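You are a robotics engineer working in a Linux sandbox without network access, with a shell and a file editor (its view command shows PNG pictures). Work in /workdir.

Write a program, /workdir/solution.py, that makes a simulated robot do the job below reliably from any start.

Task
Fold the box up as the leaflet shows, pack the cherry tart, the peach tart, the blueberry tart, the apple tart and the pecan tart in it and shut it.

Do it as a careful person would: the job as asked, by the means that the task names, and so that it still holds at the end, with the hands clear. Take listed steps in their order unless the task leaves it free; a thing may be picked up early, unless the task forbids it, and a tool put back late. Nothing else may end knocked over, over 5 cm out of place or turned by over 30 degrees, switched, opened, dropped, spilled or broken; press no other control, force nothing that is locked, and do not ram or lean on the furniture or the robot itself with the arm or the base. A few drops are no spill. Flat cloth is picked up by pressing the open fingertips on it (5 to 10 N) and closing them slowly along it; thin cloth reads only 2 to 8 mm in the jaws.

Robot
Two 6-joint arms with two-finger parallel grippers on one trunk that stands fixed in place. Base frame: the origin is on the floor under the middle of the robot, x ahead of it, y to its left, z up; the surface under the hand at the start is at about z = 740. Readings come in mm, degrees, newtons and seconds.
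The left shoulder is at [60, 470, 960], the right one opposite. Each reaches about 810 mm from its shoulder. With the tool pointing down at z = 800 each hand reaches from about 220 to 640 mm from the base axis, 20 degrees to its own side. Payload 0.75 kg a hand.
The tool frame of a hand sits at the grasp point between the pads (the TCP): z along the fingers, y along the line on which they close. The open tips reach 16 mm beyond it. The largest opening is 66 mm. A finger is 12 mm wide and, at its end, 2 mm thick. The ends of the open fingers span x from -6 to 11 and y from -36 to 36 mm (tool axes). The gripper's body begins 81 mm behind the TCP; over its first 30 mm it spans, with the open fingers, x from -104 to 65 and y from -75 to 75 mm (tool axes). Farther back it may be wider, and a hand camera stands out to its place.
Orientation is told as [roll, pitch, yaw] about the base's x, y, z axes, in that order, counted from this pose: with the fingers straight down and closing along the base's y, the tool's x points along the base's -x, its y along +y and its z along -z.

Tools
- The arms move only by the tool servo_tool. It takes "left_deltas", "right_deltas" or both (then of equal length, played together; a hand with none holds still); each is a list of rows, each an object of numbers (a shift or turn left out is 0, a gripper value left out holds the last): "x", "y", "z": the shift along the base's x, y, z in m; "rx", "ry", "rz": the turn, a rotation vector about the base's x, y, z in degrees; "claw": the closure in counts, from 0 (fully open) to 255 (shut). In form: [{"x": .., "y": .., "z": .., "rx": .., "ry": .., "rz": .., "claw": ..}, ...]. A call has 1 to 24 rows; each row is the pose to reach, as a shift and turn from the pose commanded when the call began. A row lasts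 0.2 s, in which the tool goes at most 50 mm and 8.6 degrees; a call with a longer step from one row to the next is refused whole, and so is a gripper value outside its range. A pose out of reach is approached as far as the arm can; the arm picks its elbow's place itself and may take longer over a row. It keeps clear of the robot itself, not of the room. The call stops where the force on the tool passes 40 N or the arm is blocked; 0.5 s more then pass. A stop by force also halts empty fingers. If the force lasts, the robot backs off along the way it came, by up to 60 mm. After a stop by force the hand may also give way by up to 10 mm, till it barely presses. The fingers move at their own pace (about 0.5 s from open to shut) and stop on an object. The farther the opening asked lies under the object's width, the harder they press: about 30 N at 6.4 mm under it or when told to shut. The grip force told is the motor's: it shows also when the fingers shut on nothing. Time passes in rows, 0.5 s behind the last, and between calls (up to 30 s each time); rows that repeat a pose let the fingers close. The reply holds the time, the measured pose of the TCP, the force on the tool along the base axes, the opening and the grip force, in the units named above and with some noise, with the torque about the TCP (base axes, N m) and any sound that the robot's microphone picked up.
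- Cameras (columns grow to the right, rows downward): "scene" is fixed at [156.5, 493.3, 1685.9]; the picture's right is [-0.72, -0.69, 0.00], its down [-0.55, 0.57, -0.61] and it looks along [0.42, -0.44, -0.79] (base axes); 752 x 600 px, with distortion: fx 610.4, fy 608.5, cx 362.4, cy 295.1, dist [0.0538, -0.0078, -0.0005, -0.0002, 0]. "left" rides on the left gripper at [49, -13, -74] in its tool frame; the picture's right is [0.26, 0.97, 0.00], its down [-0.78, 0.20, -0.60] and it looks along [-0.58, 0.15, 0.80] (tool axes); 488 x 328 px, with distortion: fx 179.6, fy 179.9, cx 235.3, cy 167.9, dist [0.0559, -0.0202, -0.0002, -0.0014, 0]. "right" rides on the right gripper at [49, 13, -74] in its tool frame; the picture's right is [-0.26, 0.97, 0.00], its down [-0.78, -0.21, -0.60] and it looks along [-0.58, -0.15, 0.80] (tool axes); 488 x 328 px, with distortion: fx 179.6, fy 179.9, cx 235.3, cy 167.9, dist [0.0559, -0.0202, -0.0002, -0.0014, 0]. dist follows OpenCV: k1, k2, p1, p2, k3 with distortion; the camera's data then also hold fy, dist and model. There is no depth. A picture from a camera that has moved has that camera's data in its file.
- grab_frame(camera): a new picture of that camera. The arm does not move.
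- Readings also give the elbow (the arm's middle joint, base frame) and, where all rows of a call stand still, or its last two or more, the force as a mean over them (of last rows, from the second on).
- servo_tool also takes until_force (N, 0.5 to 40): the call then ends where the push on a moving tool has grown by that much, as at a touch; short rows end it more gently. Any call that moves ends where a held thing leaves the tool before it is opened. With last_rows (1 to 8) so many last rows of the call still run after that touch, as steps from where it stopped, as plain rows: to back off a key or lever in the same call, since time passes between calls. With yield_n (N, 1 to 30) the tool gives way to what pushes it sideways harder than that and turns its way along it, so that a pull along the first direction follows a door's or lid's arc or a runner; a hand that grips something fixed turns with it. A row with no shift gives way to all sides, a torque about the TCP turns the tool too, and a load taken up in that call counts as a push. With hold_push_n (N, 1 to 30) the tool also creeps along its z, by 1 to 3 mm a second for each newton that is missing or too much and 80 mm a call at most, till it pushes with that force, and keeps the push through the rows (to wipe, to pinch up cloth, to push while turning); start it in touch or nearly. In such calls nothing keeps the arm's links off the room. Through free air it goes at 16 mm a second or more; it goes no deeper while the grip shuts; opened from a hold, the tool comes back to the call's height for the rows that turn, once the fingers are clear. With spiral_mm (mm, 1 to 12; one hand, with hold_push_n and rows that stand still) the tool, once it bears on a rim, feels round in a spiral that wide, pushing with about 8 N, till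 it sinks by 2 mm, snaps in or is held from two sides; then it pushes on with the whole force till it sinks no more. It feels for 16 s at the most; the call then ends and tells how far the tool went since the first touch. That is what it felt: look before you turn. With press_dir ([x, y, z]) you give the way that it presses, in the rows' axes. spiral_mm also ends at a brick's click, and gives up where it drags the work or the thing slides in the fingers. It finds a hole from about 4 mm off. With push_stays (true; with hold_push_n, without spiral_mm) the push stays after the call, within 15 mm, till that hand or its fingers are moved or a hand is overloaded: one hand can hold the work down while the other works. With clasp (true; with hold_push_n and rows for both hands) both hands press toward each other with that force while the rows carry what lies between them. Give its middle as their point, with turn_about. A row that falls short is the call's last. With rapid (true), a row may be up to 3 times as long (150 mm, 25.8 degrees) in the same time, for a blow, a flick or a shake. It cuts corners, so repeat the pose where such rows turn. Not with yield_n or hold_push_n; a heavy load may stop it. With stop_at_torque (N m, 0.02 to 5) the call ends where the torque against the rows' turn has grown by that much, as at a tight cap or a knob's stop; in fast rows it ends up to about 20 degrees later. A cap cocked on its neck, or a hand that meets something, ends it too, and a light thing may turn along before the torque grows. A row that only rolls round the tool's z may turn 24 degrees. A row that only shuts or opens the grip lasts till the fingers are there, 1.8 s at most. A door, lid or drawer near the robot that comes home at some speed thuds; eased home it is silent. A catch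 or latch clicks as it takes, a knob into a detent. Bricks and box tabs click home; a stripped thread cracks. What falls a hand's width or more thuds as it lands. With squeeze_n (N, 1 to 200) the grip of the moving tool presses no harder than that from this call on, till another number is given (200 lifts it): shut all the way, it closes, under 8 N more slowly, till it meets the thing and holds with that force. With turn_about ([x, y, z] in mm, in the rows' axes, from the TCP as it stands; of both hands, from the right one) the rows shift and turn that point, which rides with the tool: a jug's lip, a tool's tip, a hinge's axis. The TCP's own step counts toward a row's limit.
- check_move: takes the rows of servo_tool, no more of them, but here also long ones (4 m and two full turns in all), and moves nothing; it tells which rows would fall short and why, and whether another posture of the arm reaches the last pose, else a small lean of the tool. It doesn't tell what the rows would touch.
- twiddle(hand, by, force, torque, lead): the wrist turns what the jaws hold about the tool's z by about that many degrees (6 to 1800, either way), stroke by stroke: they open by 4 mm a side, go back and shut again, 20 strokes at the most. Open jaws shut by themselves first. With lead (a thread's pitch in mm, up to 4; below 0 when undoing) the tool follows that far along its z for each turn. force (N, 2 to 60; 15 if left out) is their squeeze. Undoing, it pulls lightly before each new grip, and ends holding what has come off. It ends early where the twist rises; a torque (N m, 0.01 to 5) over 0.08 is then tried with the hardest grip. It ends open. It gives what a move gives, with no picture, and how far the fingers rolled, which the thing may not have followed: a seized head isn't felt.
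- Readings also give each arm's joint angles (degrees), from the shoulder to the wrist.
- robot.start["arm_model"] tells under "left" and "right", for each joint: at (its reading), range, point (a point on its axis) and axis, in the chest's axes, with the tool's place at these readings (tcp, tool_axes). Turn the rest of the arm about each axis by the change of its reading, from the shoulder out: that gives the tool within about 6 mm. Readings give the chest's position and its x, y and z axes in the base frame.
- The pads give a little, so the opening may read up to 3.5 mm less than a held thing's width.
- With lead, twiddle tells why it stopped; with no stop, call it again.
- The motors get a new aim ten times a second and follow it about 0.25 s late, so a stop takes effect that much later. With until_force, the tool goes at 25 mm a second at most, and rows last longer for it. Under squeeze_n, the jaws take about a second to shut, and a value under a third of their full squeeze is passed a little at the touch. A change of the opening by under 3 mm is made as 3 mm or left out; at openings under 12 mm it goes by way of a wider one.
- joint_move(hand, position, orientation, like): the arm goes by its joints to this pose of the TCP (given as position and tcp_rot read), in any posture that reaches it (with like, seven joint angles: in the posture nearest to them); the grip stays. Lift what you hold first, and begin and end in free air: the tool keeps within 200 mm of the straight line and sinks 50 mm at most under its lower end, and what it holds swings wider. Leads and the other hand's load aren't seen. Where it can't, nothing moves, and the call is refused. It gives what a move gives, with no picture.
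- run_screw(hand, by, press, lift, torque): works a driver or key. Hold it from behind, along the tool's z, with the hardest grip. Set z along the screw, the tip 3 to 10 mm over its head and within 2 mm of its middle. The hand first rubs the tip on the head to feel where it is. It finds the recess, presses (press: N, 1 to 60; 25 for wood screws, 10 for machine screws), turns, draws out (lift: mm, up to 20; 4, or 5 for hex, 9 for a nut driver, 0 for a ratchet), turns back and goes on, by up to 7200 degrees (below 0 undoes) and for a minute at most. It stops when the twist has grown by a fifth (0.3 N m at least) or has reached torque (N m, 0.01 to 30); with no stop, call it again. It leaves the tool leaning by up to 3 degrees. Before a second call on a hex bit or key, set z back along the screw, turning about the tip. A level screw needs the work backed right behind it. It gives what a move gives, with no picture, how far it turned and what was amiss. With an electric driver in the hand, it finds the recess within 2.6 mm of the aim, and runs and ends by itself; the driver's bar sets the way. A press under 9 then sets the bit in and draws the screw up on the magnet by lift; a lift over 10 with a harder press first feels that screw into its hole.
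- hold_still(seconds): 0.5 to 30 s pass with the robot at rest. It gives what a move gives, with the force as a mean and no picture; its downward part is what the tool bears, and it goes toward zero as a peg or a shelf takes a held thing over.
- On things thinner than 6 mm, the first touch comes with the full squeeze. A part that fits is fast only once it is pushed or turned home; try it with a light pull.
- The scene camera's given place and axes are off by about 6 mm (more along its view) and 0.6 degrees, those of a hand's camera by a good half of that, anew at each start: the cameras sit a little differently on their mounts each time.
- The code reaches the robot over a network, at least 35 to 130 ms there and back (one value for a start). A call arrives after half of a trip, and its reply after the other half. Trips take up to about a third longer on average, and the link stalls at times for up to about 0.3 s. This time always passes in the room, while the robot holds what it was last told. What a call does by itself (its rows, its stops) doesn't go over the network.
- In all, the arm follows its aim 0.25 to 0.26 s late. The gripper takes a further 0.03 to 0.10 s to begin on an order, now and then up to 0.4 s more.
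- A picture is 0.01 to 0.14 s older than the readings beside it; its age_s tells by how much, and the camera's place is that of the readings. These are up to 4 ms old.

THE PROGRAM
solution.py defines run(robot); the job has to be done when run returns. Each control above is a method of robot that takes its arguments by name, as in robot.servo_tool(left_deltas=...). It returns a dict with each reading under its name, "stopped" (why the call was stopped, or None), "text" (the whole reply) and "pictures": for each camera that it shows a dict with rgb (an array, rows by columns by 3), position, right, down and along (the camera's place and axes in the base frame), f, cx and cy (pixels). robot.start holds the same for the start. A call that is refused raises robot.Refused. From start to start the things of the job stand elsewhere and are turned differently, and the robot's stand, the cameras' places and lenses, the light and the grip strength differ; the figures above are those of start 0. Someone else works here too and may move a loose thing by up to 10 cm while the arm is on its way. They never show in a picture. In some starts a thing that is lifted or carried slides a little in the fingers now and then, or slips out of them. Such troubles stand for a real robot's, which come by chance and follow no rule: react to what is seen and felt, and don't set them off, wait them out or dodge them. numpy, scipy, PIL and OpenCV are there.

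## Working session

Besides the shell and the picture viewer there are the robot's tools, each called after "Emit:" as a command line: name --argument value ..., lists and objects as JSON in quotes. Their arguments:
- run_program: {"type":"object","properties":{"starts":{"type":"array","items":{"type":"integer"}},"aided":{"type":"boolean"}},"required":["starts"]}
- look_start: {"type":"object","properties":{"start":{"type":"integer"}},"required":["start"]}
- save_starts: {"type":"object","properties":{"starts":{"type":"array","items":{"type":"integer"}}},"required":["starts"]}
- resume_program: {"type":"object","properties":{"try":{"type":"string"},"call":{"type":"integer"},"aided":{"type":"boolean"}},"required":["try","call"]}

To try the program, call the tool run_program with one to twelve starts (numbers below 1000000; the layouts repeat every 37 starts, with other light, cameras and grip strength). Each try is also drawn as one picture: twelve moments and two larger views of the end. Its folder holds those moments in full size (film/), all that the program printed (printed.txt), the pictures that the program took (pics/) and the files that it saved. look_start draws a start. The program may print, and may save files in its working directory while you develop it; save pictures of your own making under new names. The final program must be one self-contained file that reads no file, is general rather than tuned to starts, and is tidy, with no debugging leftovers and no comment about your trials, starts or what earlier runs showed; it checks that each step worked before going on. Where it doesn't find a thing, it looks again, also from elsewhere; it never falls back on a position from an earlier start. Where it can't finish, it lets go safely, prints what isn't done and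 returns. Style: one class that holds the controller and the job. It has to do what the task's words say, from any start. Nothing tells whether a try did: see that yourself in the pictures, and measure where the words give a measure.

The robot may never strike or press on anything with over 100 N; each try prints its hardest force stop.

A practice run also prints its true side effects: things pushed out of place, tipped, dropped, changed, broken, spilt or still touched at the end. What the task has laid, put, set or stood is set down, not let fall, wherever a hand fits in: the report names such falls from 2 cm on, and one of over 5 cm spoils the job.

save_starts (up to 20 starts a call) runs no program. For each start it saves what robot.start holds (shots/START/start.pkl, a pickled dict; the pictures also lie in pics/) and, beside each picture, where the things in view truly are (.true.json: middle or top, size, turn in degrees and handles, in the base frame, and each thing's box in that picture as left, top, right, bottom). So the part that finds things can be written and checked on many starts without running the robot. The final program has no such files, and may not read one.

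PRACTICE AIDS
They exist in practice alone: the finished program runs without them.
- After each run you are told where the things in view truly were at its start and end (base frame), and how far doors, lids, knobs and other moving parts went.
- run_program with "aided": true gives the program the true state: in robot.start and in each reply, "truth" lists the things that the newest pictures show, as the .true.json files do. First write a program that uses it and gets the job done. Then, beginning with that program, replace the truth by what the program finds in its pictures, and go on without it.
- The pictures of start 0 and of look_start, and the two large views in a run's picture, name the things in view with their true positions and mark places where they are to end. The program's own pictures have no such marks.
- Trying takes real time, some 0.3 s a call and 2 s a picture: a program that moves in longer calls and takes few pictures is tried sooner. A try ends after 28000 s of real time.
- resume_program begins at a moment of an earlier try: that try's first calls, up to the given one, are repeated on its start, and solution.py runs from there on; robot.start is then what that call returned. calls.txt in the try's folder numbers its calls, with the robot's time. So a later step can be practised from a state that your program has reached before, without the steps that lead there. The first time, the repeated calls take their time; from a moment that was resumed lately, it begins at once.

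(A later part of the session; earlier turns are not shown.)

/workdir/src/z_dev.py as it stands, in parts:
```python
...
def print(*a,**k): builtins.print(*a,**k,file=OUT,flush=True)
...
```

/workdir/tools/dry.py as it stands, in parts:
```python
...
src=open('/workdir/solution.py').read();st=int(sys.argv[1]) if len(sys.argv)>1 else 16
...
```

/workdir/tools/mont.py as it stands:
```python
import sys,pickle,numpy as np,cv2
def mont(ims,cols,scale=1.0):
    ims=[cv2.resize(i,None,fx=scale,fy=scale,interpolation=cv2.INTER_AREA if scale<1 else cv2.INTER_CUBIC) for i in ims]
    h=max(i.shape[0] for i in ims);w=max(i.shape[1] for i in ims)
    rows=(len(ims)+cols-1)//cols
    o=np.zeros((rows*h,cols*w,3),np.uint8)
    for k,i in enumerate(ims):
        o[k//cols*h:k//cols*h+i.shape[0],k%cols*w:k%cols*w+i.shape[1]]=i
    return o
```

```bash
cd /workdir && cat src/a_head.py src/b_motion.py
```

```text
"""Fold a mailer box, pack five tarts in it and shut it, with two soft arms.

Lengths are in mm, angles in degrees and forces in N.  The box frame has its origin on the
table under the middle of the box's floor, y toward the lid and z up.
"""
from types import SimpleNamespace

import cv2
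import numpy as np
from scipy.spatial.transform import Rotation


def vec(*values):
    return np.array(values, float)


def unit(v):
    return np.asarray(v, float) / np.linalg.norm(v)


def sin(angle):
    return np.sin(np.radians(angle))


def cos(angle):
    return np.cos(np.radians(angle))


def heading(v):
    return np.degrees(np.arctan2(v[1], v[0]))


def wrap(angle):
    return (angle + 180) % 360 - 180


def turn(rotvec):
    return Rotation.from_rotvec(np.asarray(rotvec, float), degrees=True).as_matrix()


def rotvec(R):
    return Rotation.from_matrix(R).as_rotvec(degrees=True)


def about_y(a):
    return np.array([[cos(a), 0, sin(a)], [0, 1, 0], [-sin(a), 0, cos(a)]])


def about_z(a):
    return np.array([[cos(a), -sin(a), 0], [sin(a), cos(a), 0], [0, 0, 1]])


def facing(azimuth, tilt, roll):
    """Tool axes for fingers that point toward an azimuth, tilted from straight down.

    With roll 0 the jaws close level and the camera is underneath; with roll 90 or -90 the
    finger on that side of the tool's y is the lower one."""
    return about_z(azimuth) @ about_y(-tilt) @ DOWN @ about_z(-roll)


X, Y, Z = np.eye(3)
DOWN = np.diag([-1.0, 1.0, -1.0])
TABLE = 740.0

# The arms: waist, shoulder, elbow, forearm roll, wrist pitch, wrist roll.
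HANDS = ('left', 'right')
SIDE = {'left': 1.0, 'right': -1.0}
JOINT_MIN = vec(-175, -104, 2, -175, -105, -175)
JOINT_MAX = vec(175, 70, 178, 175, 126, 175)
STIFFNESS = vec(0.75, 4.6, 3.96, 1.36, 0.65, 0.18)  # N m per degree
UPPER_ARM, FOREARM, WRIST = vec(59.55, 0, 300), 300.0, 199.75
WIDE = 66.0
TIP = (3, 0, 16)  # a point of the fingers: tool x, finger (-1, 1, or 0 for between them), tool z
GRASP = (3, 0, 0)


def chain(hand, q):
    """The TCP's pose, and a point and the axis of each joint."""
    s = SIDE[hand]
    shoulder = vec(60, 470 * s, 960)
    waist = about_z(-s * q[0])
    upper = waist @ about_y(q[1])
    elbow = shoulder + upper @ UPPER_ARM
    fore = upper @ about_y(q[2])
    wrist = elbow + FOREARM * fore[:, 2]
    rolled = fore @ about_z(-s * q[3])
    R = rolled @ about_y(q[4]) @ about_z(-s * q[5])
    points = np.array([shoulder, shoulder, elbow, wrist, wrist, wrist])
    axes = np.array([-s * Z, waist[:, 1], waist[:, 1], -s * fore[:, 2], rolled[:, 1], -s * R[:, 2]])
    return wrist + WRIST * R[:, 2], R, points, axes


def forward(hand, q):
    return chain(hand, q)[:2]


def inverse(hand, p, R, near=None):
    """Joint angles for a TCP pose, with the wrist as near as may be to a given posture."""
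    s = SIDE[hand]
    w = p - WRIST * R[:, 2] - vec(60, 470 * s, 960)
    upper, kink = np.linalg.norm(UPPER_ARM), heading(UPPER_ARM[::-2])
    bend = np.degrees(np.arccos(np.clip((w @ w - upper ** 2 - FOREARM ** 2) / (2 * upper * FOREARM), -1, 1)))
    lean = heading((w[2], np.hypot(w[0], w[1]))) - heading((upper + FOREARM * cos(bend), FOREARM * sin(bend)))
    M = (about_z(heading(w)) @ about_y(lean + bend)).T @ R
    pitch = np.degrees(np.arccos(np.clip(M[2, 2], -1, 1)))
    postures = [vec(-s * heading(w), lean - kink, bend + kink, -s * heading(k * M[:2, 2]), k * pitch,
                    -s * heading((-k * M[2, 0], k * M[2, 1]))) for k in (1, -1)]
    if near is None:
        return postures[0]
    return min((near + wrap(q - near) for q in postures), key=lambda q: np.abs(q - near).sum())


def slack(hand, q):
    """How far each joint sags under gravity, and how far its friction holds it back."""
    p, R, points, axes = chain(hand, q)

    def lever(joint, point):
        return np.cross(point - points[joint], -Z) @ axes[joint] / 1000

    bracket = points[3] - 100 * R[:, 0]
    load = 2.41 * lever(1, points[2]) + 1.18 * lever(1, points[3]) + 0.53 * lever(1, p)
    sag = vec(0, 0.15 + load, 0.3, 2.9 * lever(3, p) + 1.8 * lever(3, bracket),
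              1.15 * lever(4, p) + 0.78 * lever(4, bracket), 0)
    return sag, vec(0.18, 0.58 + 0.5 * abs(load), 0.45, 0.2, 0.25, 0.25)


# The blank: each panel's parent, the outward normal and the place of its crease, and its outline.
CARD = 3.0


def mirrored(half):
    return half + [(-x, y) for x, y in half[::-1]]


PANELS = {
    'floor': (None, None, 0, mirrored([(91.5, -96.5), (91.5, 96.5)])),
    'front': ('floor', -Y, 96.5, mirrored([(92.9, -145.5), (92.9, -96.5)])),
    'top': ('front', -Y, 144.3, mirrored([(89.2, -151.3), (89.2, -144.3)])),
    'inner': ('top', -Y, 151.3, mirrored([(33.7, -196.8), (34.5, -199.8), (67, -199.8), (67.8, -196.8),
                                          (86, -196.8), (89.2, -151.3)])),
    'back': ('floor', Y, 96.5, mirrored([(92, 96.5), (92, 146)])),
    'lid': ('back', Y, 145, mirrored([(88, 145), (88, 328)])),
    'flap': ('lid', Y, 328, mirrored([(82.6, 328), (70.8, 368.5)])),
}
for sign in (-1, 1):
    for kind, parent, normal, crease, outline in (
            ('side', 'floor', sign * X, 91.5, [(91.5, -94.2), (139.8, -94.2), (139.8, 94.2), (91.5, 94.2)]),
            ('front ear', ('side', sign), -Y, 93.5,
             [(95.3, -152.2), (128.4, -152.2), (138, -133.2), (138, -93.5), (95.3, -93.5)]),
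            ('back ear', ('side', sign), Y, 93.5,
             [(95, 93.5), (138, 93.5), (138, 129.9), (128.2, 149.6), (95, 149.6)]),
            ('wing', 'lid', sign * X, 86.5, [(86.5, 152), (99, 157.5), (110, 168), (120, 181), (127.5, 196),
                                             (127.5, 306.5), (86.5, 320.7)])):
        PANELS[kind, sign] = (parent, normal, crease, [(sign * x, y) for x, y in outline[::sign]])


def folded(panel, angles):
    """Rotation and shift that take a panel from its place in the flat blank to its folded place."""
    parent, normal, crease, _ = PANELS[panel]
    if parent is None:
        return np.eye(3), np.zeros(3)
    R, shift = folded(parent, angles)
    fold, pivot = turn(np.cross(normal, Z) * angles.get(panel, 0)), normal * crease + Z * CARD / 2
    return R @ fold, shift + R @ (pivot - fold @ pivot)


def on_panel(panel, angles, x, y, z=CARD / 2):
    R, shift = folded(panel, angles)
    return R @ vec(x, y, z) + shift


class Trouble(Exception):
    """A step did not go as it should."""


class BoxJob:
    """The controller and the job."""

    def __init__(self, robot):
        self.robot = robot
        self.state = robot.start
        self.origin, self.axes = vec(0, 0, TABLE), np.eye(3)
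        self.angles = {panel: 0.0 for panel in PANELS}
        self.arms = {hand: SimpleNamespace(bias=np.zeros(6), opening=WIDE) for hand in HANDS}
        for hand in HANDS:
            self.take_over(hand)

    # ---- Where the arms are ----

    def joints(self, hand):
        """The joint angles as read, refined by the finer reading of the tool's pose."""
        near = np.delete(vec(*self.state[hand + '_joint angles']), 2)
        R = Rotation.from_euler('xyz', self.state[hand + '_tcp_rot'], degrees=True).as_matrix() @ DOWN
        return inverse(hand, vec(*self.state[hand + '_position']), R, near)

    def pose(self, hand):
        """The TCP's true pose in the base frame."""
        return forward(hand, self.joints(hand) + self.arms[hand].bias)

    def tool_point(self, tip, opening):
        return vec(tip[0], tip[1] * opening / 2, tip[2])

    def place(self, hand, tip=TIP):
        """Where a point of the fingers is, in the box frame."""
        p, R = self.pose(hand)
        return self.to_box(p + R @ self.tool_point(tip, self.state[hand + '_opening']))

    def aimed(self, hand, tip=TIP):
        """Where a point of the fingers was last sent, in the box frame."""
        arm = self.arms[hand]
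        return self.to_box(arm.goal[0] + arm.goal[1] @ self.tool_point(tip, arm.opening))

    def to_box(self, point):
        return (point - self.origin) @ self.axes

    def to_base(self, point):
        return self.origin + np.asarray(point, float) @ self.axes.T

    def set_frame(self, x, y, yaw):
        self.origin, self.axes = vec(x, y, TABLE), about_z(yaw)

    # ---- Moving ----

    def take_over(self, hand):
        """Start afresh from where the arm stands, as the robot does after a stop."""
        arm = self.arms[hand]
        arm.q = self.joints(hand)
        arm.command = forward(hand, arm.q - slack(hand, arm.q)[0])
        arm.goal = self.pose(hand)
        arm.way, arm.trim, arm.force = np.zeros(6), np.zeros(6), np.zeros(3)
        arm.adrift = True

    def command(self, hand, row):
        """The pose to ask for so that the soft arm reaches a row's pose and pushes with its force."""
        arm = self.arms[hand]
        q = inverse(hand, row.p, row.R, arm.q + arm.bias) - arm.bias
        arm.way = np.clip(arm.way + (q - arm.q) / 0.12, -1, 1)
        arm.q, arm.goal, arm.opening, arm.force = q, (row.p, row.R), row.opening, row.force
        sag, friction = slack(hand, q)
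        p, R, points, axes = chain(hand, q)
        torque = np.sum(np.cross(p + R @ row.tip - points, row.force) * axes, axis=1) / 1000
        asked = q - sag + friction * arm.way + arm.trim + torque / STIFFNESS
        if np.any(asked < JOINT_MIN) or np.any(asked > JOINT_MAX):
            raise Trouble(f'the {hand} hand cannot reach its place')
        return asked

    def rows(self, hand, points, R=None, tip=TIP, opening=None, force=None, step=35.0, least=1):
        """Rows that lead a point of the fingers through places in the box frame.

        R and opening are one value, reached at the first place, or one for each place.  The
        force grows to its new value over the whole way."""
        arm = self.arms[hand]
        points = np.atleast_2d(np.asarray(points, float))
        last = (self.aimed(hand, tip), self.axes.T @ arm.goal[1], arm.opening)
        turns = np.broadcast_to(last[1] if R is None else R, (len(points), 3, 3))
        openings = np.broadcast_to(last[2] if opening is None else opening, len(points))
        path = []
        for target in zip(points, turns, openings):
            shift, swing, gape = target[0] - last[0], rotvec(target[1] @ last[1].T), target[2] - last[2]
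            count = int(np.ceil(max(np.linalg.norm(shift) / step, np.linalg.norm(swing) / min(7, step),
                                    abs(gape) / (8 if tip[1] else 22), 1)))
            path += [(last[0] + shift * t, turn(swing * t) @ last[1], last[2] + gape * t)
                     for t in np.arange(1, count + 1) / count]
            last = target
        path += [last] * (least - len(path))
        change = 0 if force is None else self.axes @ vec(*force) - arm.force
        rows = []
        for i, (point, axes, gape) in enumerate(path):
            axes, local = self.axes @ axes, self.tool_point(tip, gape)
            rows.append(SimpleNamespace(p=self.to_base(point) - axes @ local, R=axes, opening=float(gape),
                                        tip=local, force=arm.force + change * (i + 1) / len(path)))
        return rows

    def play(self, rows, **options):
        """Play rows for one hand or both.  Tells whether they ran to their end."""
        kept = {hand: dict(vars(self.arms[hand])) for hand in rows}
        last = {hand: inverse(hand, *self.arms[hand].command, self.arms[hand].q) for hand in rows}
        steps = []
        try:
            for i in range(max(map(len, rows.values()))):
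                asked = {hand: self.command(hand, own[min(i, len(own) - 1)]) for hand, own in rows.items()}
                parts = 1
                for hand in rows:
                    (p0, R0), (p1, R1) = forward(hand, last[hand]), forward(hand, asked[hand])
                    parts = max(parts, np.linalg.norm(p1 - p0) / 47, np.linalg.norm(rotvec(R1 @ R0.T)) / 8.1)
                for t in np.arange(1, np.ceil(parts) + 1) / np.ceil(parts):
                    steps.append({hand: (*forward(hand, last[hand] + t * (asked[hand] - last[hand])),
                                         self.arms[hand].opening) for hand in rows})
                last = asked
        except Trouble:
            for hand in rows:
                vars(self.arms[hand]).update(kept[hand])
            raise
        size = int(np.ceil(len(steps) / np.ceil(len(steps) / 24)))
        return all(self.send(steps[i:i + size], options) for i in range(0, len(steps), size))

    def send(self, steps, options):
        deltas = {}
        for hand in steps[0]:
            p0, R0 = self.arms[hand].command
            deltas[hand + '_deltas'] = [
                dict(zip(('x', 'y', 'z', 'rx', 'ry', 'rz', 'claw'),
                         map(float, (*(p - p0) / 1000, *rotvec(R @ R0.T), np.clip(255 * (1 - gape / WIDE), 0, 255)))))
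                for p, R, gape in (step[hand] for step in steps)]
        self.state = self.robot.servo_tool(**deltas, **options)
        for hand in steps[0]:
            self.arms[hand].command = steps[-1][hand][:2]
        short = [hand for hand in steps[0] if hand + ' hand out of reach' in self.state['text']]
        for hand in HANDS if self.state['stopped'] else short:
            self.take_over(hand)
        return not (self.state['stopped'] or short)

    def move(self, hand, points, R=None, tip=TIP, opening=None, force=None, step=35.0, least=1, **options):
        if not self.play({hand: self.rows(hand, points, R, tip, opening, force, step, least)}, **options):
            raise Trouble(f'the {hand} hand was stopped')

    def settle(self, hand):
        """In free air, take what the arm is off by into its later commands."""
        arm = self.arms[hand]
        arm.trim = np.clip(arm.trim + arm.q - self.joints(hand), -1.5, 1.5)

    def swing(self, hand, point, R, tip=TIP, opening=None):
        """Go through free air to a pose in the box frame by the joints, which suits large turns."""
        arm = self.arms[hand]
        end = self.rows(hand, point, R, tip, opening, (0, 0, 0))[-1]
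        start, goal = arm.q + arm.bias, inverse(hand, end.p, end.R)
        if arm.adrift:
            self.anchor(hand)
        arm.trim = np.zeros(6)
        count = int(np.ceil(max(np.max(np.abs(goal - start) / vec(4, 4, 4, 7, 7, 7)), 3)))
        rows = []
        for t in np.arange(1, count + 1) / count:
            p, axes = forward(hand, start + t * (goal - start))
            rows.append(SimpleNamespace(**{**vars(end), 'p': p, 'R': axes}))
        if not self.play({hand: rows}):
            raise Trouble(f'the {hand} hand was stopped')

    def anchor(self, hand):
        """Make the commanded pose known exactly again."""
        arm = self.arms[hand]
        p, R = forward(hand, arm.q - slack(hand, arm.q)[0])
        self.state = self.robot.joint_move(
            hand=hand, position=p.tolist(), like=np.insert(arm.q, 2, 0).tolist(),
            orientation=Rotation.from_matrix(R @ DOWN).as_euler('xyz', degrees=True).tolist())
        arm.command, arm.way, arm.adrift = (p, R), np.zeros(6), False

    def travel(self, hand, point, R, tip=TIP, opening=None, height=90.0, step=35.0):
        """Rise, cross over at a safe height and come down to a place."""
        here = self.aimed(hand)
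        if here[2] < height - 1:
            self.move(hand, vec(*here[:2], height), force=(0, 0, 0))
        self.swing(hand, vec(*point[:2], max(height, point[2])), R, tip, opening)
        if point[2] < height:
            self.move(hand, point, tip=tip, step=step)

    def press(self, hand, x, y, R, height=90.0, force=16.0):
        """Hold the card down with the shut fingers."""
        self.let_up(hand)
        self.travel(hand, (x, y, 14), R, opening=0, height=height)
        self.move(hand, (x, y, CARD + 1), step=4)
        self.move(hand, (x, y, CARD + 1), force=(0, 0, -force), least=4)

    def let_up(self, hand):
        """Take the push off a hand and lift it clear of the card."""
        if np.any(self.arms[hand].force):
            here = self.place(hand)
            self.move(hand, here + Z, force=(0, 0, 0), least=3)
            self.move(hand, here + 14 * Z, step=7)
```

```bash
cd /workdir && cat src/z_dev.py dev/f1.py tools/dry.py tools/mk.sh
```

```text
import builtins,pickle,traceback
np.set_printoptions(precision=1,suppress=True,linewidth=200)
OUT=open('out.txt','w')
def print(*a,**k): builtins.print(*a,**k,file=OUT,flush=True)
NAMES={'front':'front wall','top':'wall top','inner':'inner wall','back':'back wall','lid':'lid','flap':'lid flap'}
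for s_,n_ in ((-1,'left'),(1,'right')):
    for k_,m_ in (('side','side'),('front ear','front ear'),('back ear','back ear'),('wing','lid wing')): NAMES[k_,s_]=n_+' '+m_
SHORT={k:(k if isinstance(k,str) else {'side':'S','front ear':'FE','back ear':'BE','wing':'W'}[k[0]]+'-+'[k[1]>0]) for k in NAMES}
class Logged:
    def __init__(s,r): s.r=r;s.start=r.start;s.Refused=r.Refused;s.log=[];s.job=None
    def __getattr__(s,name):
        f=getattr(s.r,name)
        def call(**k):
            r=f(**k);j=s.job
            s.log.append(dict(kind='pic' if name=='grab_frame' else name,r={a:v for a,v in (j.state if name=='grab_frame' else r).items() if a not in('pictures','truth')},pics=r.get('pictures',{}),truth=r.get('truth'),
                arms={h:dict(vars(a)) for h,a in j.arms.items()},frame=(j.origin,j.axes),angles=dict(j.angles)))
            if name!='check_move':
                for l in r.get('text','').split('\n'):
                    if 'sound' in l or 'click' in l or 'out of reach' in l or 'thud' in l: print(f'   !{len(s.log)}',l[:160])
                if r.get('stopped'): print(f'   !{len(s.log)}',r['stopped'][:100])
            return r
        return call
DQ16={'left':vec(.05,.07,-.29,-.05,.7,5.51),'right':vec(.25,.41,-.74,-.65,.05,7.14)}
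def true_frame(truth):
    T={t['name'][4:]:t for t in truth or []};A=[];B=[]
    if '' in T: A.append((0,0));B.append(T['']['centre'][:2])
    for n,p in {'left side':(-91.5,0),'right side':(91.5,0),'front wall':(0,-96.5),'back wall':(0,96.5)}.items():
        if n in T: A.append(p);B.append(T[n]['pivot'][:2])
    if len(A)<2: return (*B[0],T['']['yaw']) if '' in T else None
    A=np.array(A,float);B=np.array(B);a=A-A.mean(0);c=B-B.mean(0)
    yaw=heading(((a*c).sum(),(a[:,0]*c[:,1]-a[:,1]*c[:,0]).sum()));return (*(B.mean(0)-about_z(yaw)[:2,:2]@A.mean(0)),yaw)
def true_angles(truth):
    T={t['name'][4:]:t for t in truth or []};return {k:T[n]['now'] for k,n in NAMES.items() if n in T}
class Dev(BoxJob):
    def peek(s,cam='scene',tag='',use=True):
        r=s.robot.grab_frame(camera=cam);f=true_frame(r.get('truth'));A=true_angles(r.get('truth'));o=''
        if f: o='(%.1f %.1f %.1f)'%(*s.to_box(vec(f[0],f[1],0))[:2],wrap(f[2]-heading(s.axes[:,0])))
        if f and use: s.set_frame(*f)
        if use: s.angles.update(A)
        tl=[t['tilt'] for t in r.get('truth') or [] if t['name']=='box' and t['tilt']]
        print(f'[{len(s.robot.log)} {cam[0]} {tag}]',o,*(['tilt',*tl] if tl else []),' '.join(f'{SHORT[k]}={a:.0f}' for k,a in A.items() if abs(a)>.7));return r
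    def show(s,h,tip=TIP,tag=''):
        print(f'#{len(s.robot.log)} {h[0]} {tag} goal',s.aimed(h,tip),'err',s.place(h,tip)-s.aimed(h,tip),'F',vec(*s.state[h+'_force'])@s.axes,'op',s.state[h+'_opening'],s.state[h+'_grasp_force'])
def dev(cls):
    def run(robot):
        r=Logged(robot);j=cls(r);r.job=j
        try: j.go()
        except Exception: print(traceback.format_exc()[-900:])
        print('time',j.state['time_s'],'calls',len(r.log));pickle.dump(r.log,open('log.pkl','wb'))
    return run
class E(Dev):
    def slip_under(s,hand,edge,length,roll,panel,az=90,rise=23,tilt=35):
        inward=about_z(az)@X;R=facing(az,tilt,roll);tip=(3,np.sign(roll),16);low=2*sin(tilt)
        E=vec(*edge,low)
        for attempt in range(3):
            s.travel(hand,E-4*inward+8*Z,R,tip,WIDE,height=20 if attempt else 90);s.settle(hand)
            s.move(hand,E-4*inward-1.5*Z,tip=tip,step=3);z=s.place(hand,tip)[2]-low;G=E+z*Z
            s.move(hand,G-.5*Z,tip=tip,force=4*inward,step=1);s.show(hand,tip,'push z%.1f'%z)
            s.move(hand,[G+Z]+[G+length*(sin(a)*Z+(1-cos(a))*inward) for a in np.linspace(rise/6,rise,6)],tip=tip,step=1.1);s.show(hand,tip,'lift');s.peek(hand)
            s.move(hand,s.aimed(hand,tip)-12*inward,tip=tip,force=(0,0,0),step=5);s.peek(hand,'set')
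            s.move(hand,E-6*inward+6*Z,tip=tip,step=8);s.move(hand,G-6*inward-.5*Z,tip=tip,step=3)
            s.move(hand,G+7*inward,tip=tip,force=2*inward,step=2.5);s.show(hand,tip,'in')
            if (s.place(hand,tip)-E)@inward>4: break
            s.move(hand,E-8*inward+3*Z,tip=tip,force=(0,0,0))
        s.move(hand,G+12*inward+Z,tip=tip,force=(0,0,0),least=2)
        return tip
    def fold_side(s,k):
        F,B=s.front,s.back;side=('side',k);ear=('front ear',k)
        s.press(B,20*k,0,facing(-90-15,32,0),height=60);s.peek(B)
        tip=s.slip_under(F,(113*k,-152.2),58.7,90*k,ear)
        R=facing(90,45,90*k)
        def grip(a): return on_panel(ear,{side:a,ear:45},116*k,-131),folded(side,{side:a})[0]@R
        s.move(F,*grip(0),GRASP,opening=50,step=6);s.move(F,*grip(0),GRASP,opening=0,least=4);s.show(F,GRASP,'pinch')
        P,Q=zip(*[grip(a) for a in range(5,41,5)]);s.move(F,P,np.array(Q),GRASP,step=5);s.show(F,GRASP,'rolled');s.peek(F)
        s.move(F,P[-1],tip=GRASP,opening=40,least=3)
        tip=(8 if False else 3-5,k,16)
        s.move(F,(122*k,-122,5),facing(90,40,90*k),tip,step=8);s.peek(F,'released')
        def arc(a,r,y): return on_panel(side,{side:a},k*(91.5+r),y,0)
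        s.move(F,[(122*k,-84,4)]+[arc(a,33,-84+a*.1) for a in range(20,101,10)],tip=tip,step=7);s.show(F,tip);s.peek(F)
        s.move(F,arc(100,35,-72),tip=tip,opening=0)
        s.move(F,[arc(a,36,-70) for a in range(110,171,10)],tip=tip,step=7);s.show(F,tip);s.peek(B)
        s.move(F,(55*k,-70,5),tip=tip,step=2,least=3);s.show(F,tip);s.peek(B)
        s.move(F,[arc(a,42,-70) for a in range(160,69,-15)]+[(125*k,-100,70)],tip=tip,step=12);s.peek(B,'released')
    def go(s):
        for h in HANDS: s.arms[h].bias=DQ16[h];s.take_over(h)
        s.front,s.back='left','right';s.set_frame(349.5,18.5,176.2)
        s.travel('left',(0,-250,150),facing(90,35,-90));s.travel('right',(0,120,150),facing(-105,32,0))
        s.press('right',0,30,facing(-105,32,0));s.move('right',(-55,30,4),step=8);s.let_up('right');s.peek('right');s.peek('left')
        for k in (-1,1): s.fold_side(k)
        s.peek('scene')
run=dev(E)
"dry run of solution.py on an ideal robot: reach, row limits, clearances"
import sys,pickle,os,numpy as np
src=open('/workdir/solution.py').read();st=int(sys.argv[1]) if len(sys.argv)>1 else 16
start=pickle.load(open(f'/workdir/shots/{st}/start.pkl','rb'))
os.makedirs('/tmp/dry',exist_ok=True);os.chdir('/tmp/dry');G={};exec(compile(src,'solution.py','exec'),G);globals().update({k:v for k,v in G.items() if k not in('print','run')})
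from scipy.spatial import cKDTree
def boxpts(lo,hi,d=12):
    ax=[np.linspace(a,b,max(2,int((b-a)/d)+2)) for a,b in zip(lo,hi)];P=np.stack(np.meshgrid(*ax),-1).reshape(-1,3)
    return P[((P==lo)|(P==hi)).any(1)]
def handpts(h,op):
    P=[boxpts((-32,-75,-115),(32,75,-78)),boxpts((-25,-25,-200),(25,25,-115)),boxpts((-112,-25,-125),(-60,25,-80)),boxpts((-60,-15,-140),(-25,15,-110)),boxpts((38,-12-13*SIDE[h],-95),(65,12-13*SIDE[h],-72))]
    for s in (-1,1):
        for t in np.linspace(0,1,14):
            for x in (-2-16*t,3,8+20*t):
                for y in (0,2+26*t): P.append([[x,s*(op/2+y),16-75*t]])
    return np.vstack(P)
class Mock:
    Refused=RuntimeError
    def __init__(s):
        s.start=start;s.q={h:np.delete(vec(*start[h+'_joint angles']),2) for h in HANDS};s.c={h:forward(h,s.q[h]-slack(h,s.q[h])[0]) for h in HANDS};s.op={h:66 for h in HANDS};s.t=0;s.n=0
    def rep(s):
        r=dict(stopped=None,text='',time_s=round(s.t,1),pictures={},truth=[])
        for h in HANDS:
            q=s.q[h];p,R=forward(h,q)
            r.update({h+'_joint angles':list(np.insert(q,2,0)),h+'_position':list(p),h+'_tcp_rot':list(Rotation.from_matrix(R@DOWN).as_euler('xyz',degrees=True)),h+'_force':[0,0,0],h+'_opening':s.op[h],h+'_grasp_force':0})
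        return r
    def chk(s):
        W={};m=lambda k,v:s.worst.__setitem__(k,min(s.worst.get(k,999),round(v)))
        for h in HANDS:
            qa=inverse(h,*s.c[h],s.q[h]);sag,f=slack(h,qa);q=np.clip(s.q[h],qa+sag-f,qa+sag+f);s.q[h]=q
            p,R,P,_=chain(h,q);R=R@about_z(-SIDE[h]*6);loc=handpts(h,s.op[h]);w=loc@R.T+p;W[h]=np.vstack([w,np.linspace(P[2],P[3],20)])
            m('z'+h[0],w[loc[:,2]<-50,2].min()-740);m('m'+h[0],min((qa-JOINT_MIN).min(),(JOINT_MAX-qa).min()));m('w'+h[0],abs(qa[4]));m('beam'+h[0],np.maximum(w[:,0]-165,w[:,2]-875).min())
        m('gap',cKDTree(W['left']).query(W['right'])[0].min())
    def done(s):
        lim=dict(z=5,m=2,w=6,b=5,g=25);w={k:v for k,v in s.worst.items() if v<lim[k[0]]}
        if w and w!=getattr(s,'pw',0): print(s.n,w,end='; ')
        s.pw=w;return s.rep()
    def joint_move(s,hand,position,orientation,like=None):
        s.n+=1;s.worst={};s.c[hand]=(vec(*position),Rotation.from_euler('xyz',orientation,degrees=True).as_matrix()@DOWN);s.q[hand]=np.delete(vec(*like),2);s.chk();s.t+=1;return s.done()
    def servo_tool(s,left_deltas=None,right_deltas=None,**kw):
        s.n+=1;s.worst={};c0=dict(s.c);D={h:d for h,d in (('left',left_deltas),('right',right_deltas)) if d}
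        for i in range(len(list(D.values())[0])):
            for h,d in D.items():
                g=lambda *k:vec(*[d[i].get(x,0) for x in k]);new=(c0[h][0]+1000*g('x','y','z'),turn(g('rx','ry','rz'))@c0[h][1])
                if np.linalg.norm(new[0]-s.c[h][0])>50 or np.linalg.norm(rotvec(new[1]@s.c[h][1].T))>8.6: print(s.n,'ROW TOO LONG',h,i)
                s.c[h]=new
                if 'claw' in d[i]: s.op[h]=66*(1-d[i]['claw']/255)
            s.chk();s.t+=.2
        s.t+=.6;return s.done()
    def hold_still(s,seconds): s.n+=1;s.t+=seconds;return s.rep()
    def grab_frame(s,camera): s.n+=1;return dict(pictures={},truth=[],text='')
m=Mock();G['run'](m);print('calls',m.n,'time',round(m.t))
if os.path.exists('out.txt'):
    t=open('out.txt').read()
    if 'Traceback' in t or 'Error' in t or 'Trouble' in t: print(t[-700:])
#!/bin/bash
# mk.sh dev/x.py : build an experiment
cd /workdir; cat src/[a-y]_*.py src/z_dev.py "$@" > solution.py
```

```bash
cd /workdir && ls v pics start0 start0/pics && cat tools/pv.py && cat dev/vis.py && python3 -c "
import json
d=json.load(open('shots/16/pics/000_scene.true.json'))
for t in d if isinstance(d,list) else d['things']: print(t)
" | cut -c1-330
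```

```text
pics:

start0:
pics

start0/pics:
000_left.json
000_left.png
000_right.json
000_right.png
000_scene.json
000_scene.png

v:
a.png
m0.png
m1.png
m2.png
import sys,glob,cv2,pickle,os;sys.path.insert(0,'tools')
from mont import mont
# usage: pv.py n1 n2 ... [r=run] [s=scale] [c=cols] [crop=x,y,w,h]
a=sys.argv[1:];kw=dict(x.split('=') for x in a if '=' in x);a=[x for x in a if '=' not in x]
run=sorted(glob.glob('runs/'+kw.get('r','')+'*'))[-1]
if os.path.exists('v/a.png'): os.remove('v/a.png')
L=pickle.load(open(run+'/log.pkl','rb'));ims=[]
if not a: a=[str(i+1) for i,e in enumerate(L) if e['pics'] and kw.get('cam','') in list(e['pics'])[0]]
for n in a:
    (k,c),=L[int(n)-1]['pics'].items();im=c['rgb'][:,:,::-1].copy()
    if k=='scene':
        if 'crop' in kw: x,y,w,h=map(int,kw['crop'].split(','));im=im[y:y+h,x:x+w]
        im=cv2.resize(im,None,fx=328/im.shape[0],fy=328/im.shape[0],interpolation=cv2.INTER_CUBIC if im.shape[0]<328 else cv2.INTER_AREA)
    else: im=cv2.rotate(im,cv2.ROTATE_180)
    cv2.putText(im,n,(5,20),0,.6,(0,0,255),2);ims.append(im)
cv2.imwrite('v/a.png',mont(ims,int(kw.get('c',3)),float(kw.get('s',1))))
def mirror(p): return [(-x,y) for x,y in p[::-1]]
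HALF=[(0,-196.8),(33.7,-196.8),(34.5,-199.8),(67,-199.8),(67.8,-196.8),(86,-196.8),(89.2,-151.5),(89.2,-145.5),(92.9,-145.5),(92.9,-96),(95.3,-94.2),(95.3,-152.2),(128.4,-152.2),(138,-133.2),(138,-94.2),(139.8,-94.2),(139.8,94.2),(138,94.2),(138,129.9),(128.2,149.6),(95,149.6),(95,94.2),(92,96),(92,146),(88,146),(88,152),(99,157.5),(110,168),(120,181),(127.5,196),(127.5,306.5),(88,320.7),(88,327.7),(82.6,327.7),(70.8,368.5),(0,368.5)]
OUTLINE=np.array(HALF[1:-1]+mirror(HALF[1:-1]))
SLOT=[(32,-91.2),(32,-86.9),(68.8,-86.9),(68.8,-91.2)]
def project(c,P,pose=None):
    pos,M=pose if pose is not None else campose(c)
    d=(P-pos)@M;z=np.maximum(d[...,2],1e-3);x=d[...,0]/z;y=d[...,1]/z
    k1,k2,p1,p2,k3=c['dist'];r2=np.minimum(x*x+y*y,3.2);g=1+k1*r2+k2*r2*r2+k3*r2**3
    return np.stack([c['f']*(x*g+2*p1*x*y+p2*(r2+2*x*x))+c['cx'],c['fy']*(y*g+p1*(r2+2*y*y)+2*p2*x*y)+c['cy']],-1)
def campose(c):
    M=np.array([c['right'],c['down'],c['along']],float).T;u,_,vt=np.linalg.svd(M)
    return np.array(c['position'],float),u@vt
def samples(polys,step,trim=1.0):
    P=[];N=[]
    for poly in polys:
        poly=np.array(poly,float)
        for a,b in zip(poly,np.roll(poly,-1,0)):
            L=np.linalg.norm(b-a)
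            if L<4: continue
            t=(b-a)/L;n=max(1,int((L-2*trim)/step))
            for s in trim+(np.arange(n)+.5)*(L-2*trim)/n: P.append(a+t*s);N.append((t[1],-t[0]))
    return np.array(P),np.array(N)
FP,FN=samples([OUTLINE,SLOT,mirror(SLOT)],4)
def bil(img,uv): 
    sh=uv.shape[:-1];uv=uv.reshape(sh[0],-1,2).astype(np.float32)
    return cv2.remap(img,uv[...,0],uv[...,1],cv2.INTER_LINEAR,borderMode=cv2.BORDER_REPLICATE).reshape(sh+img.shape[2:])
def fit_flat(c,cen,yaw,pose=None,ranges=(30,20,12,8,5,3,2,2),prior=(15,5)):
    "camera pose from the flat blank"
    rgb=c['rgb'].astype(np.float32);H,W=rgb.shape[:2]
    g=cv2.GaussianBlur(rgb[...,2],(0,0),0.7);hi=np.percentile(g,92)
    dark=cv2.morphologyEx((rgb.max(2)<hi*.33).astype(np.uint8),cv2.MORPH_OPEN,np.ones((7,7)));dark=cv2.dilate(dark,np.ones((5,5))).astype(np.float32)
    Rb=rz(yaw);P=np.c_[FP,np.zeros(len(FP))]@Rb.T+V(cen[0],cen[1],742.8);N=np.c_[FN,np.zeros(len(FP))]@Rb.T;T=np.cross([0,0,1],N)
    p0,M0=pose if pose is not None else campose(c);x=np.zeros(6);piv=p0+M0[:,2]*100
    def mk(x): R=rv(x[3:]);return piv+R@(p0-piv)+x[:3],R@M0
    for rg in ranges:
        ps=mk(x);uv=project(c,P,ps);t=project(c,P+T,ps)-uv;t/=np.linalg.norm(t,axis=1)[:,None]+1e-9
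        n=np.c_[t[:,1],-t[:,0]];n*=np.sign(np.sum(n*(project(c,P+N,ps)-uv),1))[:,None]
        ok=((P-ps[0])@ps[1][:,2]>20)&(uv[:,0]>3)&(uv[:,0]<W-4)&(uv[:,1]>3)&(uv[:,1]<H-4)
        s=np.arange(-rg-1,rg+1.01,.5);Q=uv[:,None]+n[:,None]*s[None,:,None];pr=bil(g,Q);dk=bil(dark,Q)
        d=(pr[:,:-4]-pr[:,4:])*(dk[:,2:-2]<.01)*(pr[:,:-4]>hi*.6);sc=d*np.exp(-.5*(s[2:-2]/(rg*1.2))**2)
        k=np.clip(sc.argmax(1),1,d.shape[1]-2);i=np.arange(len(k));a,b,e=d[i,k-1],d[i,k],d[i,k+1]
        off=s[2:-2][k]+.5*np.clip(.5*(a-e)/np.minimum(a-2*b+e,-1e-3),-1,1);ok&=b>hi*.13
        tg=uv+n*off[:,None];w0=ok*1.0
        for it in range(3):
            f=lambda x:np.sum((project(c,P,mk(x))-tg)*n,1)
            r=f(x);J=np.array([(f(x+np.eye(6)[j]*.01)-r)/.01 for j in range(6)]).T
            sg=max(.5,rg/4);w=w0/(1+(r/sg)**2)/sg**2/4;Pr=np.diag([1/prior[0]**2]*3+[1/prior[1]**2]*3)
            A=J.T@(J*w[:,None])+Pr;x=x-np.linalg.solve(A,J.T@(w*r)+Pr@x)
    r=f(x);return mk(x),dict(n=int((ok&(abs(r)<1)).sum()),rms=float(np.sqrt(np.mean(r[ok]**2))) if ok.any() else 9,sd=np.sqrt(np.diag(np.linalg.inv(A))),r=r,ok=ok,uv=project(c,P,mk(x)))
MOUNT={'left':(V(48.7,-12.8,-74),rv([-31.17,-23.97,72.47])),'right':(V(48.7,12.8,-74),rv([-25.70,-33.37,100.81]))}
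def rays(c,uv,pose=None):
    pos,M=pose if pose is not None else campose(c)
    K=np.array([[c['f'],0,c['cx']],[0,c['fy'],c['cy']],[0,0,1.]])
    xy=cv2.undistortPointsIter(np.asarray(uv,float).reshape(-1,1,2),K,np.array(c['dist'],float),None,None,(3,30,1e-9)).reshape(-1,2)
    return pos,np.c_[xy,np.ones(len(xy))]@M.T
{'name': 'box', 'centre': [349.0, 18.0, 741.0], 'size': [183.0, 193.0, 3.0], 'yaw': 176.0, 'tilt': 0, 'foot_top_z': [740.0, 743.0], 'box': [344, 290, 446, 378]}
{'name': 'cherry tart', 'centre': [596.0, -591.0, 760.0], 'size': [52.0, 52.0, 20.0], 'yaw': 21.0, 'tilt': 0, 'foot_top_z': [750.0, 770.0], 'box': [351, 134, 370, 150]}
{'name': 'box inside', 'top': [349.0, 17.0, 743.0], 'size': [156.0, 156.0], 'yaw': 176.0}
{'name': 'peach tart', 'centre': [568.0, -506.0, 760.0], 'size': [52.0, 52.0, 20.0], 'yaw': 61.0, 'tilt': 0, 'foot_top_z': [750.0, 770.0], 'box': [353, 154, 372, 172]}
{'name': 'blueberry tart', 'centre': [531.0, -424.0, 760.0], 'size': [52.0, 52.0, 20.0], 'yaw': 101.0, 'tilt': 0, 'foot_top_z': [750.0, 770.0], 'box': [358, 175, 378, 193]}
{'name': 'apple tart', 'centre': [508.0, 412.0, 760.0], 'size': [52.0, 52.0, 20.0], 'yaw': 141.0, 'tilt': 0, 'foot_top_z': [750.0, 770.0], 'box': [253, 457, 282, 487]}
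{'name': 'pecan tart', 'centre': [471.0, 499.0, 760.0], 'size': [52.0, 52.0, 20.0], 'yaw': -179.0, 'tilt': 0, 'foot_top_z': [750.0, 770.0], 'box': [255, 506, 285, 537]}
{'name': 'box front wall', 'centre': [357.0, 139.0, 741.0], 'moves': 'turns', 'axis': [1.0, -0.07, 0.0], 'pivot': [355.0, 115.0, 741.0], 'now': -0.0, 'shut_open': [90.0, 0.0], 'box': [336, 354, 428, 397]}
{'name': 'box wall top', 'centre': [359.0, 166.0, 741.0], 'moves': 'turns', 'axis': [1.0, -0.07, 0.0], 'pivot': [359.0, 163.0, 741.0], 'now': -0.0, 'shut_open': [90.0, 0.0], 'box': [337, 373, 420, 398]}
{'name': 'box inner wall', 'centre': [361.0, 193.0, 741.0], 'handles': [[362.0, 209.0, 741.0]], 'moves': 'turns', 'axis': [1.0, -0.07, 0.0], 'pivot': [359.0, 169.0, 741.0], 'now': 0.0, 'shut_open': [90.0, 0.0], 'box': [331, 375, 419, 418]}
{'name': 'box right front ear', 'centre': [242.0, 149.0, 741.0], 'handles': [[248.0, 171.0, 741.0]], 'moves': 'turns', 'axis': [1.0, -0.07, 0.0], 'pivot': [239.0, 119.0, 741.0], 'now': -0.0, 'shut_open': [90.0, 0.0], 'box': [422, 376, 450, 405]}
{'name': 'box right side', 'centre': [233.0, 26.0, 741.0], 'moves': 'turns', 'axis': [0.07, 1.0, 0.0], 'pivot': [257.0, 25.0, 741.0], 'now': 0.0, 'shut_open': [90.0, 0.0], 'box': [428, 324, 463, 383]}
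{'name': 'box left front ear', 'centre': [472.0, 133.0, 741.0], 'handles': [[464.0, 156.0, 741.0]], 'moves': 'turns', 'axis': [1.0, -0.07, 0.0], 'pivot': [471.0, 103.0, 741.0], 'now': -0.0, 'shut_open': [90.0, 0.0], 'box': [318, 348, 344, 375]}
{'name': 'box left side', 'centre': [464.0, 10.0, 741.0], 'moves': 'turns', 'axis': [-0.07, -1.0, 0.0], 'pivot': [440.0, 12.0, 741.0], 'now': 0.0, 'shut_open': [90.0, 0.0], 'box': [324, 286, 372, 354]}
{'name': 'box back wall', 'centre': [340.0, -102.0, 741.0], 'moves': 'turns', 'axis': [-1.0, 0.07, 0.0], 'pivot': [342.0, -78.0, 741.0], 'now': -0.0, 'shut_open': [90.0, 0.0], 'box': [373, 276, 450, 308]}
{'name': 'box lid flap', 'centre': [325.0, -328.0, 741.0], 'handles': [[324.0, -340.0, 741.0]], 'moves': 'turns', 'axis': [-1.0, 0.07, 0.0], 'pivot': [326.0, -308.0, 741.0], 'now': 0.0, 'shut_open': [90.0, 0.0], 'box': [450, 224, 469, 239]}
```

View /workdir/start0/pics/000_scene.png

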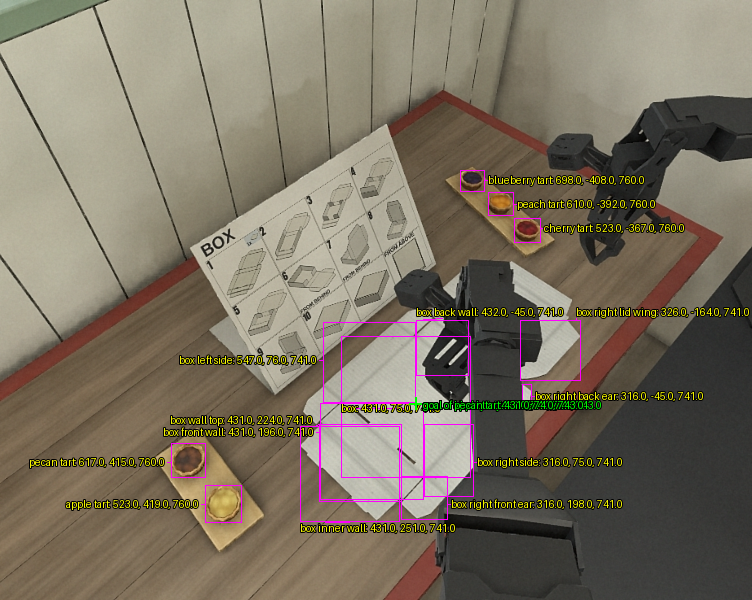

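```bash
cd /workdir && python3 - <<'E'
s=open('tools/dry.py').read()
s=s.replace("if w and w!=getattr(s,'pw',0): print(s.n,w,end='; ')","""if w and w!=getattr(s,'pw',0):
            import traceback;fr=[f for f in traceback.extract_stack() if f.filename=='solution.py' and f.name not in('call','send','play','move','swing','travel','<genexpr>','anchor','run')]
            print(s.n,w,fr[-1].name,':',src.split('\\n')[fr[-1].lineno-1].strip()[:90])""")
open('tools/dry.py','w').write(s)
E
tools/mk.sh dev/f1.py && python3 tools/dry.py 16
```

```text
36 {'zl': -7} fold_side : P,Q=zip(*[grip(a) for a in range(5,41,5)]);s.move(F,P,np.array(Q),GRASP,step=5);s.show(F,G
75 {'zl': -8} fold_side : P,Q=zip(*[grip(a) for a in range(5,41,5)]);s.move(F,P,np.array(Q),GRASP,step=5);s.show(F,G
80 {'beaml': 2} fold_side : s.move(F,[(122*k,-84,4)]+[arc(a,33,-84+a*.1) for a in range(20,101,10)],tip=tip,step=7);s.
87 {'beaml': 4} fold_side : s.move(F,[arc(a,42,-70) for a in range(160,69,-15)]+[(125*k,-100,70)],tip=tip,step=12);s.p
calls 89 time 119
```

```bash
cd /workdir && sed -i 's/58.7,90\*k,ear/58.7,-90*k,ear/; s/R=facing(90,45,90\*k)/R=facing(90,45,-90*k)/; s/tip=(8 if False else 3-5,k,16)/tip=(3,-k,16)/; s/facing(90,40,90\*k),tip,step=8/facing(90,40,-90*k),tip,step=8/' dev/f1.py && tools/mk.sh dev/f1.py && python3 tools/dry.py 16
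```

```text
61 {'beaml': -31} slip_under : s.travel(hand,E-4*inward+8*Z,R,tip,WIDE,height=20 if attempt else 90);s.settle(hand)
62 {'beaml': -32} slip_under : s.move(hand,E-4*inward-1.5*Z,tip=tip,step=3);z=s.place(hand,tip)[2]-low;G=E+z*Z
63 {'beaml': -35} slip_under : s.move(hand,G-.5*Z,tip=tip,force=4*inward,step=1);s.show(hand,tip,'push z%.1f'%z)
65 {'beaml': -34} slip_under : s.move(hand,[G+Z]+[G+length*(sin(a)*Z+(1-cos(a))*inward) for a in np.linspace(rise/6,rise,
67 {'beaml': -30} slip_under : s.move(hand,s.aimed(hand,tip)-12*inward,tip=tip,force=(0,0,0),step=5);s.peek(hand,'set')
70 {'beaml': -31} slip_under : s.move(hand,E-6*inward+6*Z,tip=tip,step=8);s.move(hand,G-6*inward-.5*Z,tip=tip,step=3)
71 {'beaml': -34} slip_under : s.move(hand,G+7*inward,tip=tip,force=2*inward,step=2.5);s.show(hand,tip,'in')
72 {'beaml': -33} slip_under : s.move(hand,G+12*inward+Z,tip=tip,force=(0,0,0),least=2)
73 {'beaml': -35} fold_side : s.move(F,*grip(0),GRASP,opening=50,step=6);s.move(F,*grip(0),GRASP,opening=0,least=4);s.sh
75 {'beaml': -27} fold_side : P,Q=zip(*[grip(a) for a in range(5,41,5)]);s.move(F,P,np.array(Q),GRASP,step=5);s.show(F,G
78 {'beaml': -41} fold_side : s.move(F,(122*k,-122,5),facing(90,40,-90*k),tip,step=8);s.peek(F,'released')
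80 {'beaml': -44} fold_side : s.move(F,[(122*k,-84,4)]+[arc(a,33,-84+a*.1) for a in range(20,101,10)],tip=tip,step=7);s.
82 {'beaml': -9} fold_side : s.move(F,arc(100,35,-72),tip=tip,opening=0)
83 {'beaml': -3} fold_side : s.move(F,[arc(a,36,-70) for a in range(110,171,10)],tip=tip,step=7);s.show(F,tip);s.peek(B
87 {'beaml': -30} fold_side : s.move(F,[arc(a,42,-70) for a in range(160,69,-15)]+[(125*k,-100,70)],tip=tip,step=12);s.p
calls 89 time 122
```

Emit:
run_program --starts '[16]' --aided true

```text
start 16: the program ran to its end; ended at 92 s after 62 calls; force stops 1, the hardest at 46 N; side effects: tart box left side is still touched; tart box left front ear is still touched; picture: runs/019_start16/film.png
truly, at the start (base frame, mm): box middle [349.0, 18.0, 741.0], turned 176.0 degrees; cherry tart middle [596.0, -591.0, 760.0], turned 21.0 degrees; box inside top [349.0, 17.0, 743.0], turned 176.0 degrees; peach tart middle [568.0, -506.0, 760.0], turned 61.0 degrees; blueberry tart middle [531.0, -424.0, 760.0], turned 101.0 degrees; apple tart middle [508.0, 412.0, 760.0], turned 141.0 degrees; pecan tart middle [471.0, 499.0, 760.0], turned -179.0 degrees; box front wall middle [357.0, 139.0, 741.0], turned to -0.0 degrees (shut 90.0, open 0.0); box wall top middle [359.0, 166.0, 741.0], turned to -0.0 degrees (shut 90.0, open 0.0); box inner wall middle [361.0, 193.0, 741.0], turned to 0.0 degrees (shut 90.0, open 0.0); box right front ear middle [242.0, 149.0, 741.0], turned to -0.0 degrees (shut 90.0, open 0.0); box right side middle [233.0, 26.0, 741.0], turned to 0.0 degrees (shut 90.0, open 0.0); box left front ear middle [472.0, 133.0, 741.0], turned to -0.0 degrees (shut 90.0, open 0.0); box left side middle [464.0, 10.0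, 741.0], turned to 0.0 degrees (shut 90.0, open 0.0); box back wall middle [340.0, -102.0, 741.0], turned to -0.0 degrees (shut 90.0, open 0.0); box lid flap middle [325.0, -328.0, 741.0], turned to 0.0 degrees (shut 90.0, open 0.0)
truly, at the end (base frame, mm): box middle [363.0, 10.0, 742.0], turned -164.0 degrees; cherry tart middle [596.0, -591.0, 760.0], turned 21.0 degrees; box inside top [364.0, 9.0, 743.0], turned -164.0 degrees; peach tart middle [568.0, -506.0, 760.0], turned 61.0 degrees; blueberry tart middle [531.0, -424.0, 760.0], turned 101.0 degrees; apple tart middle [508.0, 412.0, 760.0], turned 141.0 degrees; pecan tart middle [471.0, 499.0, 760.0], turned -179.0 degrees; box left front ear middle [432.0, 146.0, 772.0], turned to 50.2 degrees (shut 90.0, open 0.0); box left side middle [472.0, 41.0, 752.0], turned to 25.0 degrees (shut 90.0, open 0.0); box front wall middle [330.0, 126.0, 742.0], turned to 0.0 degrees (shut 90.0, open 0.0); box wall top middle [322.0, 153.0, 742.0], turned to 0.0 degrees (shut 90.0, open 0.0); box back wall middle [396.0, -106.0, 742.0], turned to 0.0 degrees (shut 90.0, open 0.0); box right side middle [252.0, -22.0, 742.0], turned to 0.1 degrees (shut 90.0, open 0.0); box inner wall middle [315.0, 179.0, 742.0], turned to 0.0 degrees (shut 90.0, open 0.0); box left back ear middle [505.0, -74.0, 752.0], turned to 0.0 degrees (shut 90.0, open 0.0); box right back ear middle [285.0, -137.0, 742.0], turned to 1.1 degrees (shut 90.0, open 0.0)
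truly, parts that move: box front wall turns from 90 (shut) to 0 (open) degrees: -0 at the start, -0 to 0.1 on the way, 0 at the end; box wall top turns from 90 (shut) to 0 (open) degrees: -0 at the start, -0 to -0 on the way, 0 at the end; box inner wall turns from 90 (shut) to 0 (open) degrees: 0 at the start, 0 to 0 on the way, 0 at the end; box right front ear turns from 90 (shut) to 0 (open) degrees: -0 at the start, -0 to -0 on the way, 0 at the end; box right side turns from 90 (shut) to 0 (open) degrees: 0 at the start, 0 to 0.1 on the way, 0.1 at the end; box left front ear turns from 90 (shut) to 0 (open) degrees: -0 at the start, -0 to 68.4 on the way, 50.2 at the end; box left side turns from 90 (shut) to 0 (open) degrees: 0 at the start, 0 to 50.2 on the way, 25 at the end; box back wall turns from 90 (shut) to 0 (open) degrees: -0 at the start, -0 to -0 on the way, 0 at the end
```

```bash
cd /workdir && cat $(ls -d runs/*|tail -1)/out.txt; python3 tools/pv.py c=4 s=0.8
```

```text
[13 r ] (-35.3 -1.8 -1.2) 
[14 l ] (0.0 0.0 0.0) 
[20 r ] (-0.5 -0.7 -0.1) 
#25 l push z1.2 goal [-113.  -152.2    1.8] err [0.4 0.1 0.1] F [ -1.2 -11.9   5. ] op 66.0 0.1
#27 l lift goal [-113.  -147.5   25.2] err [12.9 20.9  2.1] F [-1.4  0.1 -3.3] op 66.0 0.2
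[28 l ] (0.3 1.0 -0.2) 
[30 l set] (0.0 0.0 0.0) 
#33 l in goal [-113.  -145.2    2.3] err [ 0.1 -6.3 -0.6] F [  9.7 -13.5   6. ] op 66.0 0.1
#38 l push z0.8 goal [-113.  -152.2    1.4] err [0.6 0.9 0.3] F [  4.1 -15.5   8.1] op 66.0 0.3
#40 l lift goal [-113.  -147.5   24.8] err [13.4 23.7  2.4] F [-3.1  1.7 -3.3] op 66.0 0.1
[41 l ] (0.1 1.2 -0.8) FE-=5
[43 l set] (0.0 0.0 0.0) FE-=5
#46 l in goal [-113.  -145.2    1.9] err [ 6.4  7.7 -0.1] F [ 7.5 -5.4  4.2] op 66.0 0.0
#49 l pinch goal [-116. -120.   28.] err [ 2.7 -0.6 -1.4] F [-1.6 -2.5  8.9] op 2.2 22.0
#50 l rolled goal [ -93.2 -120.    37.6] err [ 1.7 -0.5 -2.3] F [-8.4  4.  -8.2] op 2.1 21.5
[51 l ] (0.0 -0.4 -0.0) S-=38 FE-=45
[54 l released] (0.6 0.1 0.0) S-=14 FE-=23
#55 l  goal [-87.2 -74.   34.3] err [-10.6 -26.6 -19.4] F [-18.9  -4.9 -13. ] op 42.8 5.7
[56 l ] (6.4 -1.7 3.1) S-=50 FE-=49
#58 l  goal [-56.3 -70.    9.2] err [-36.6 -36.1   2.3] F [-20.8 -14.4   2.9] op 9.1 21.1
[59 r ] (10.7 -1.6 5.2) S-=30 FE-=60
#60 l  goal [-55. -70.   5.] err [-43.2 -31.6   6.1] F [-26.2  -8.5  -3.3] op 6.0 22.0
[61 r ] (5.9 2.0 4.6) S-=27 FE-=55
   !62 stopped in row 6 (right hand): the force on the tool passed its limit at 46 N (the readings are from
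Traceback (most recent call last):
  File "solution.py", line 417, in run
    try: j.go()
         ~~~~^^
  File "solution.py", line 459, in go
    for k in (-1,1): s.fold_side(k)
                     ~~~~~~~~~~~^^^
  File "solution.py", line 453, in fold_side
    s.move(F,[arc(a,42,-70) for a in range(160,69,-15)]+[(125*k,-100,70)],tip=tip,step=12);s.peek(B,'released')
    ~~~~~~^^^^^^^^^^^^^^^^^^^^^^^^^^^^^^^^^^^^^^^^^^^^^^^^^^^^^^^^^^^^^^^^^^^^^^^^^^^^^^^^
  File "solution.py", line 315, in move
    raise Trouble(f'the {hand} hand was stopped')
<run_path>.Trouble: the left hand was stopped

time 91.8 calls 62
```

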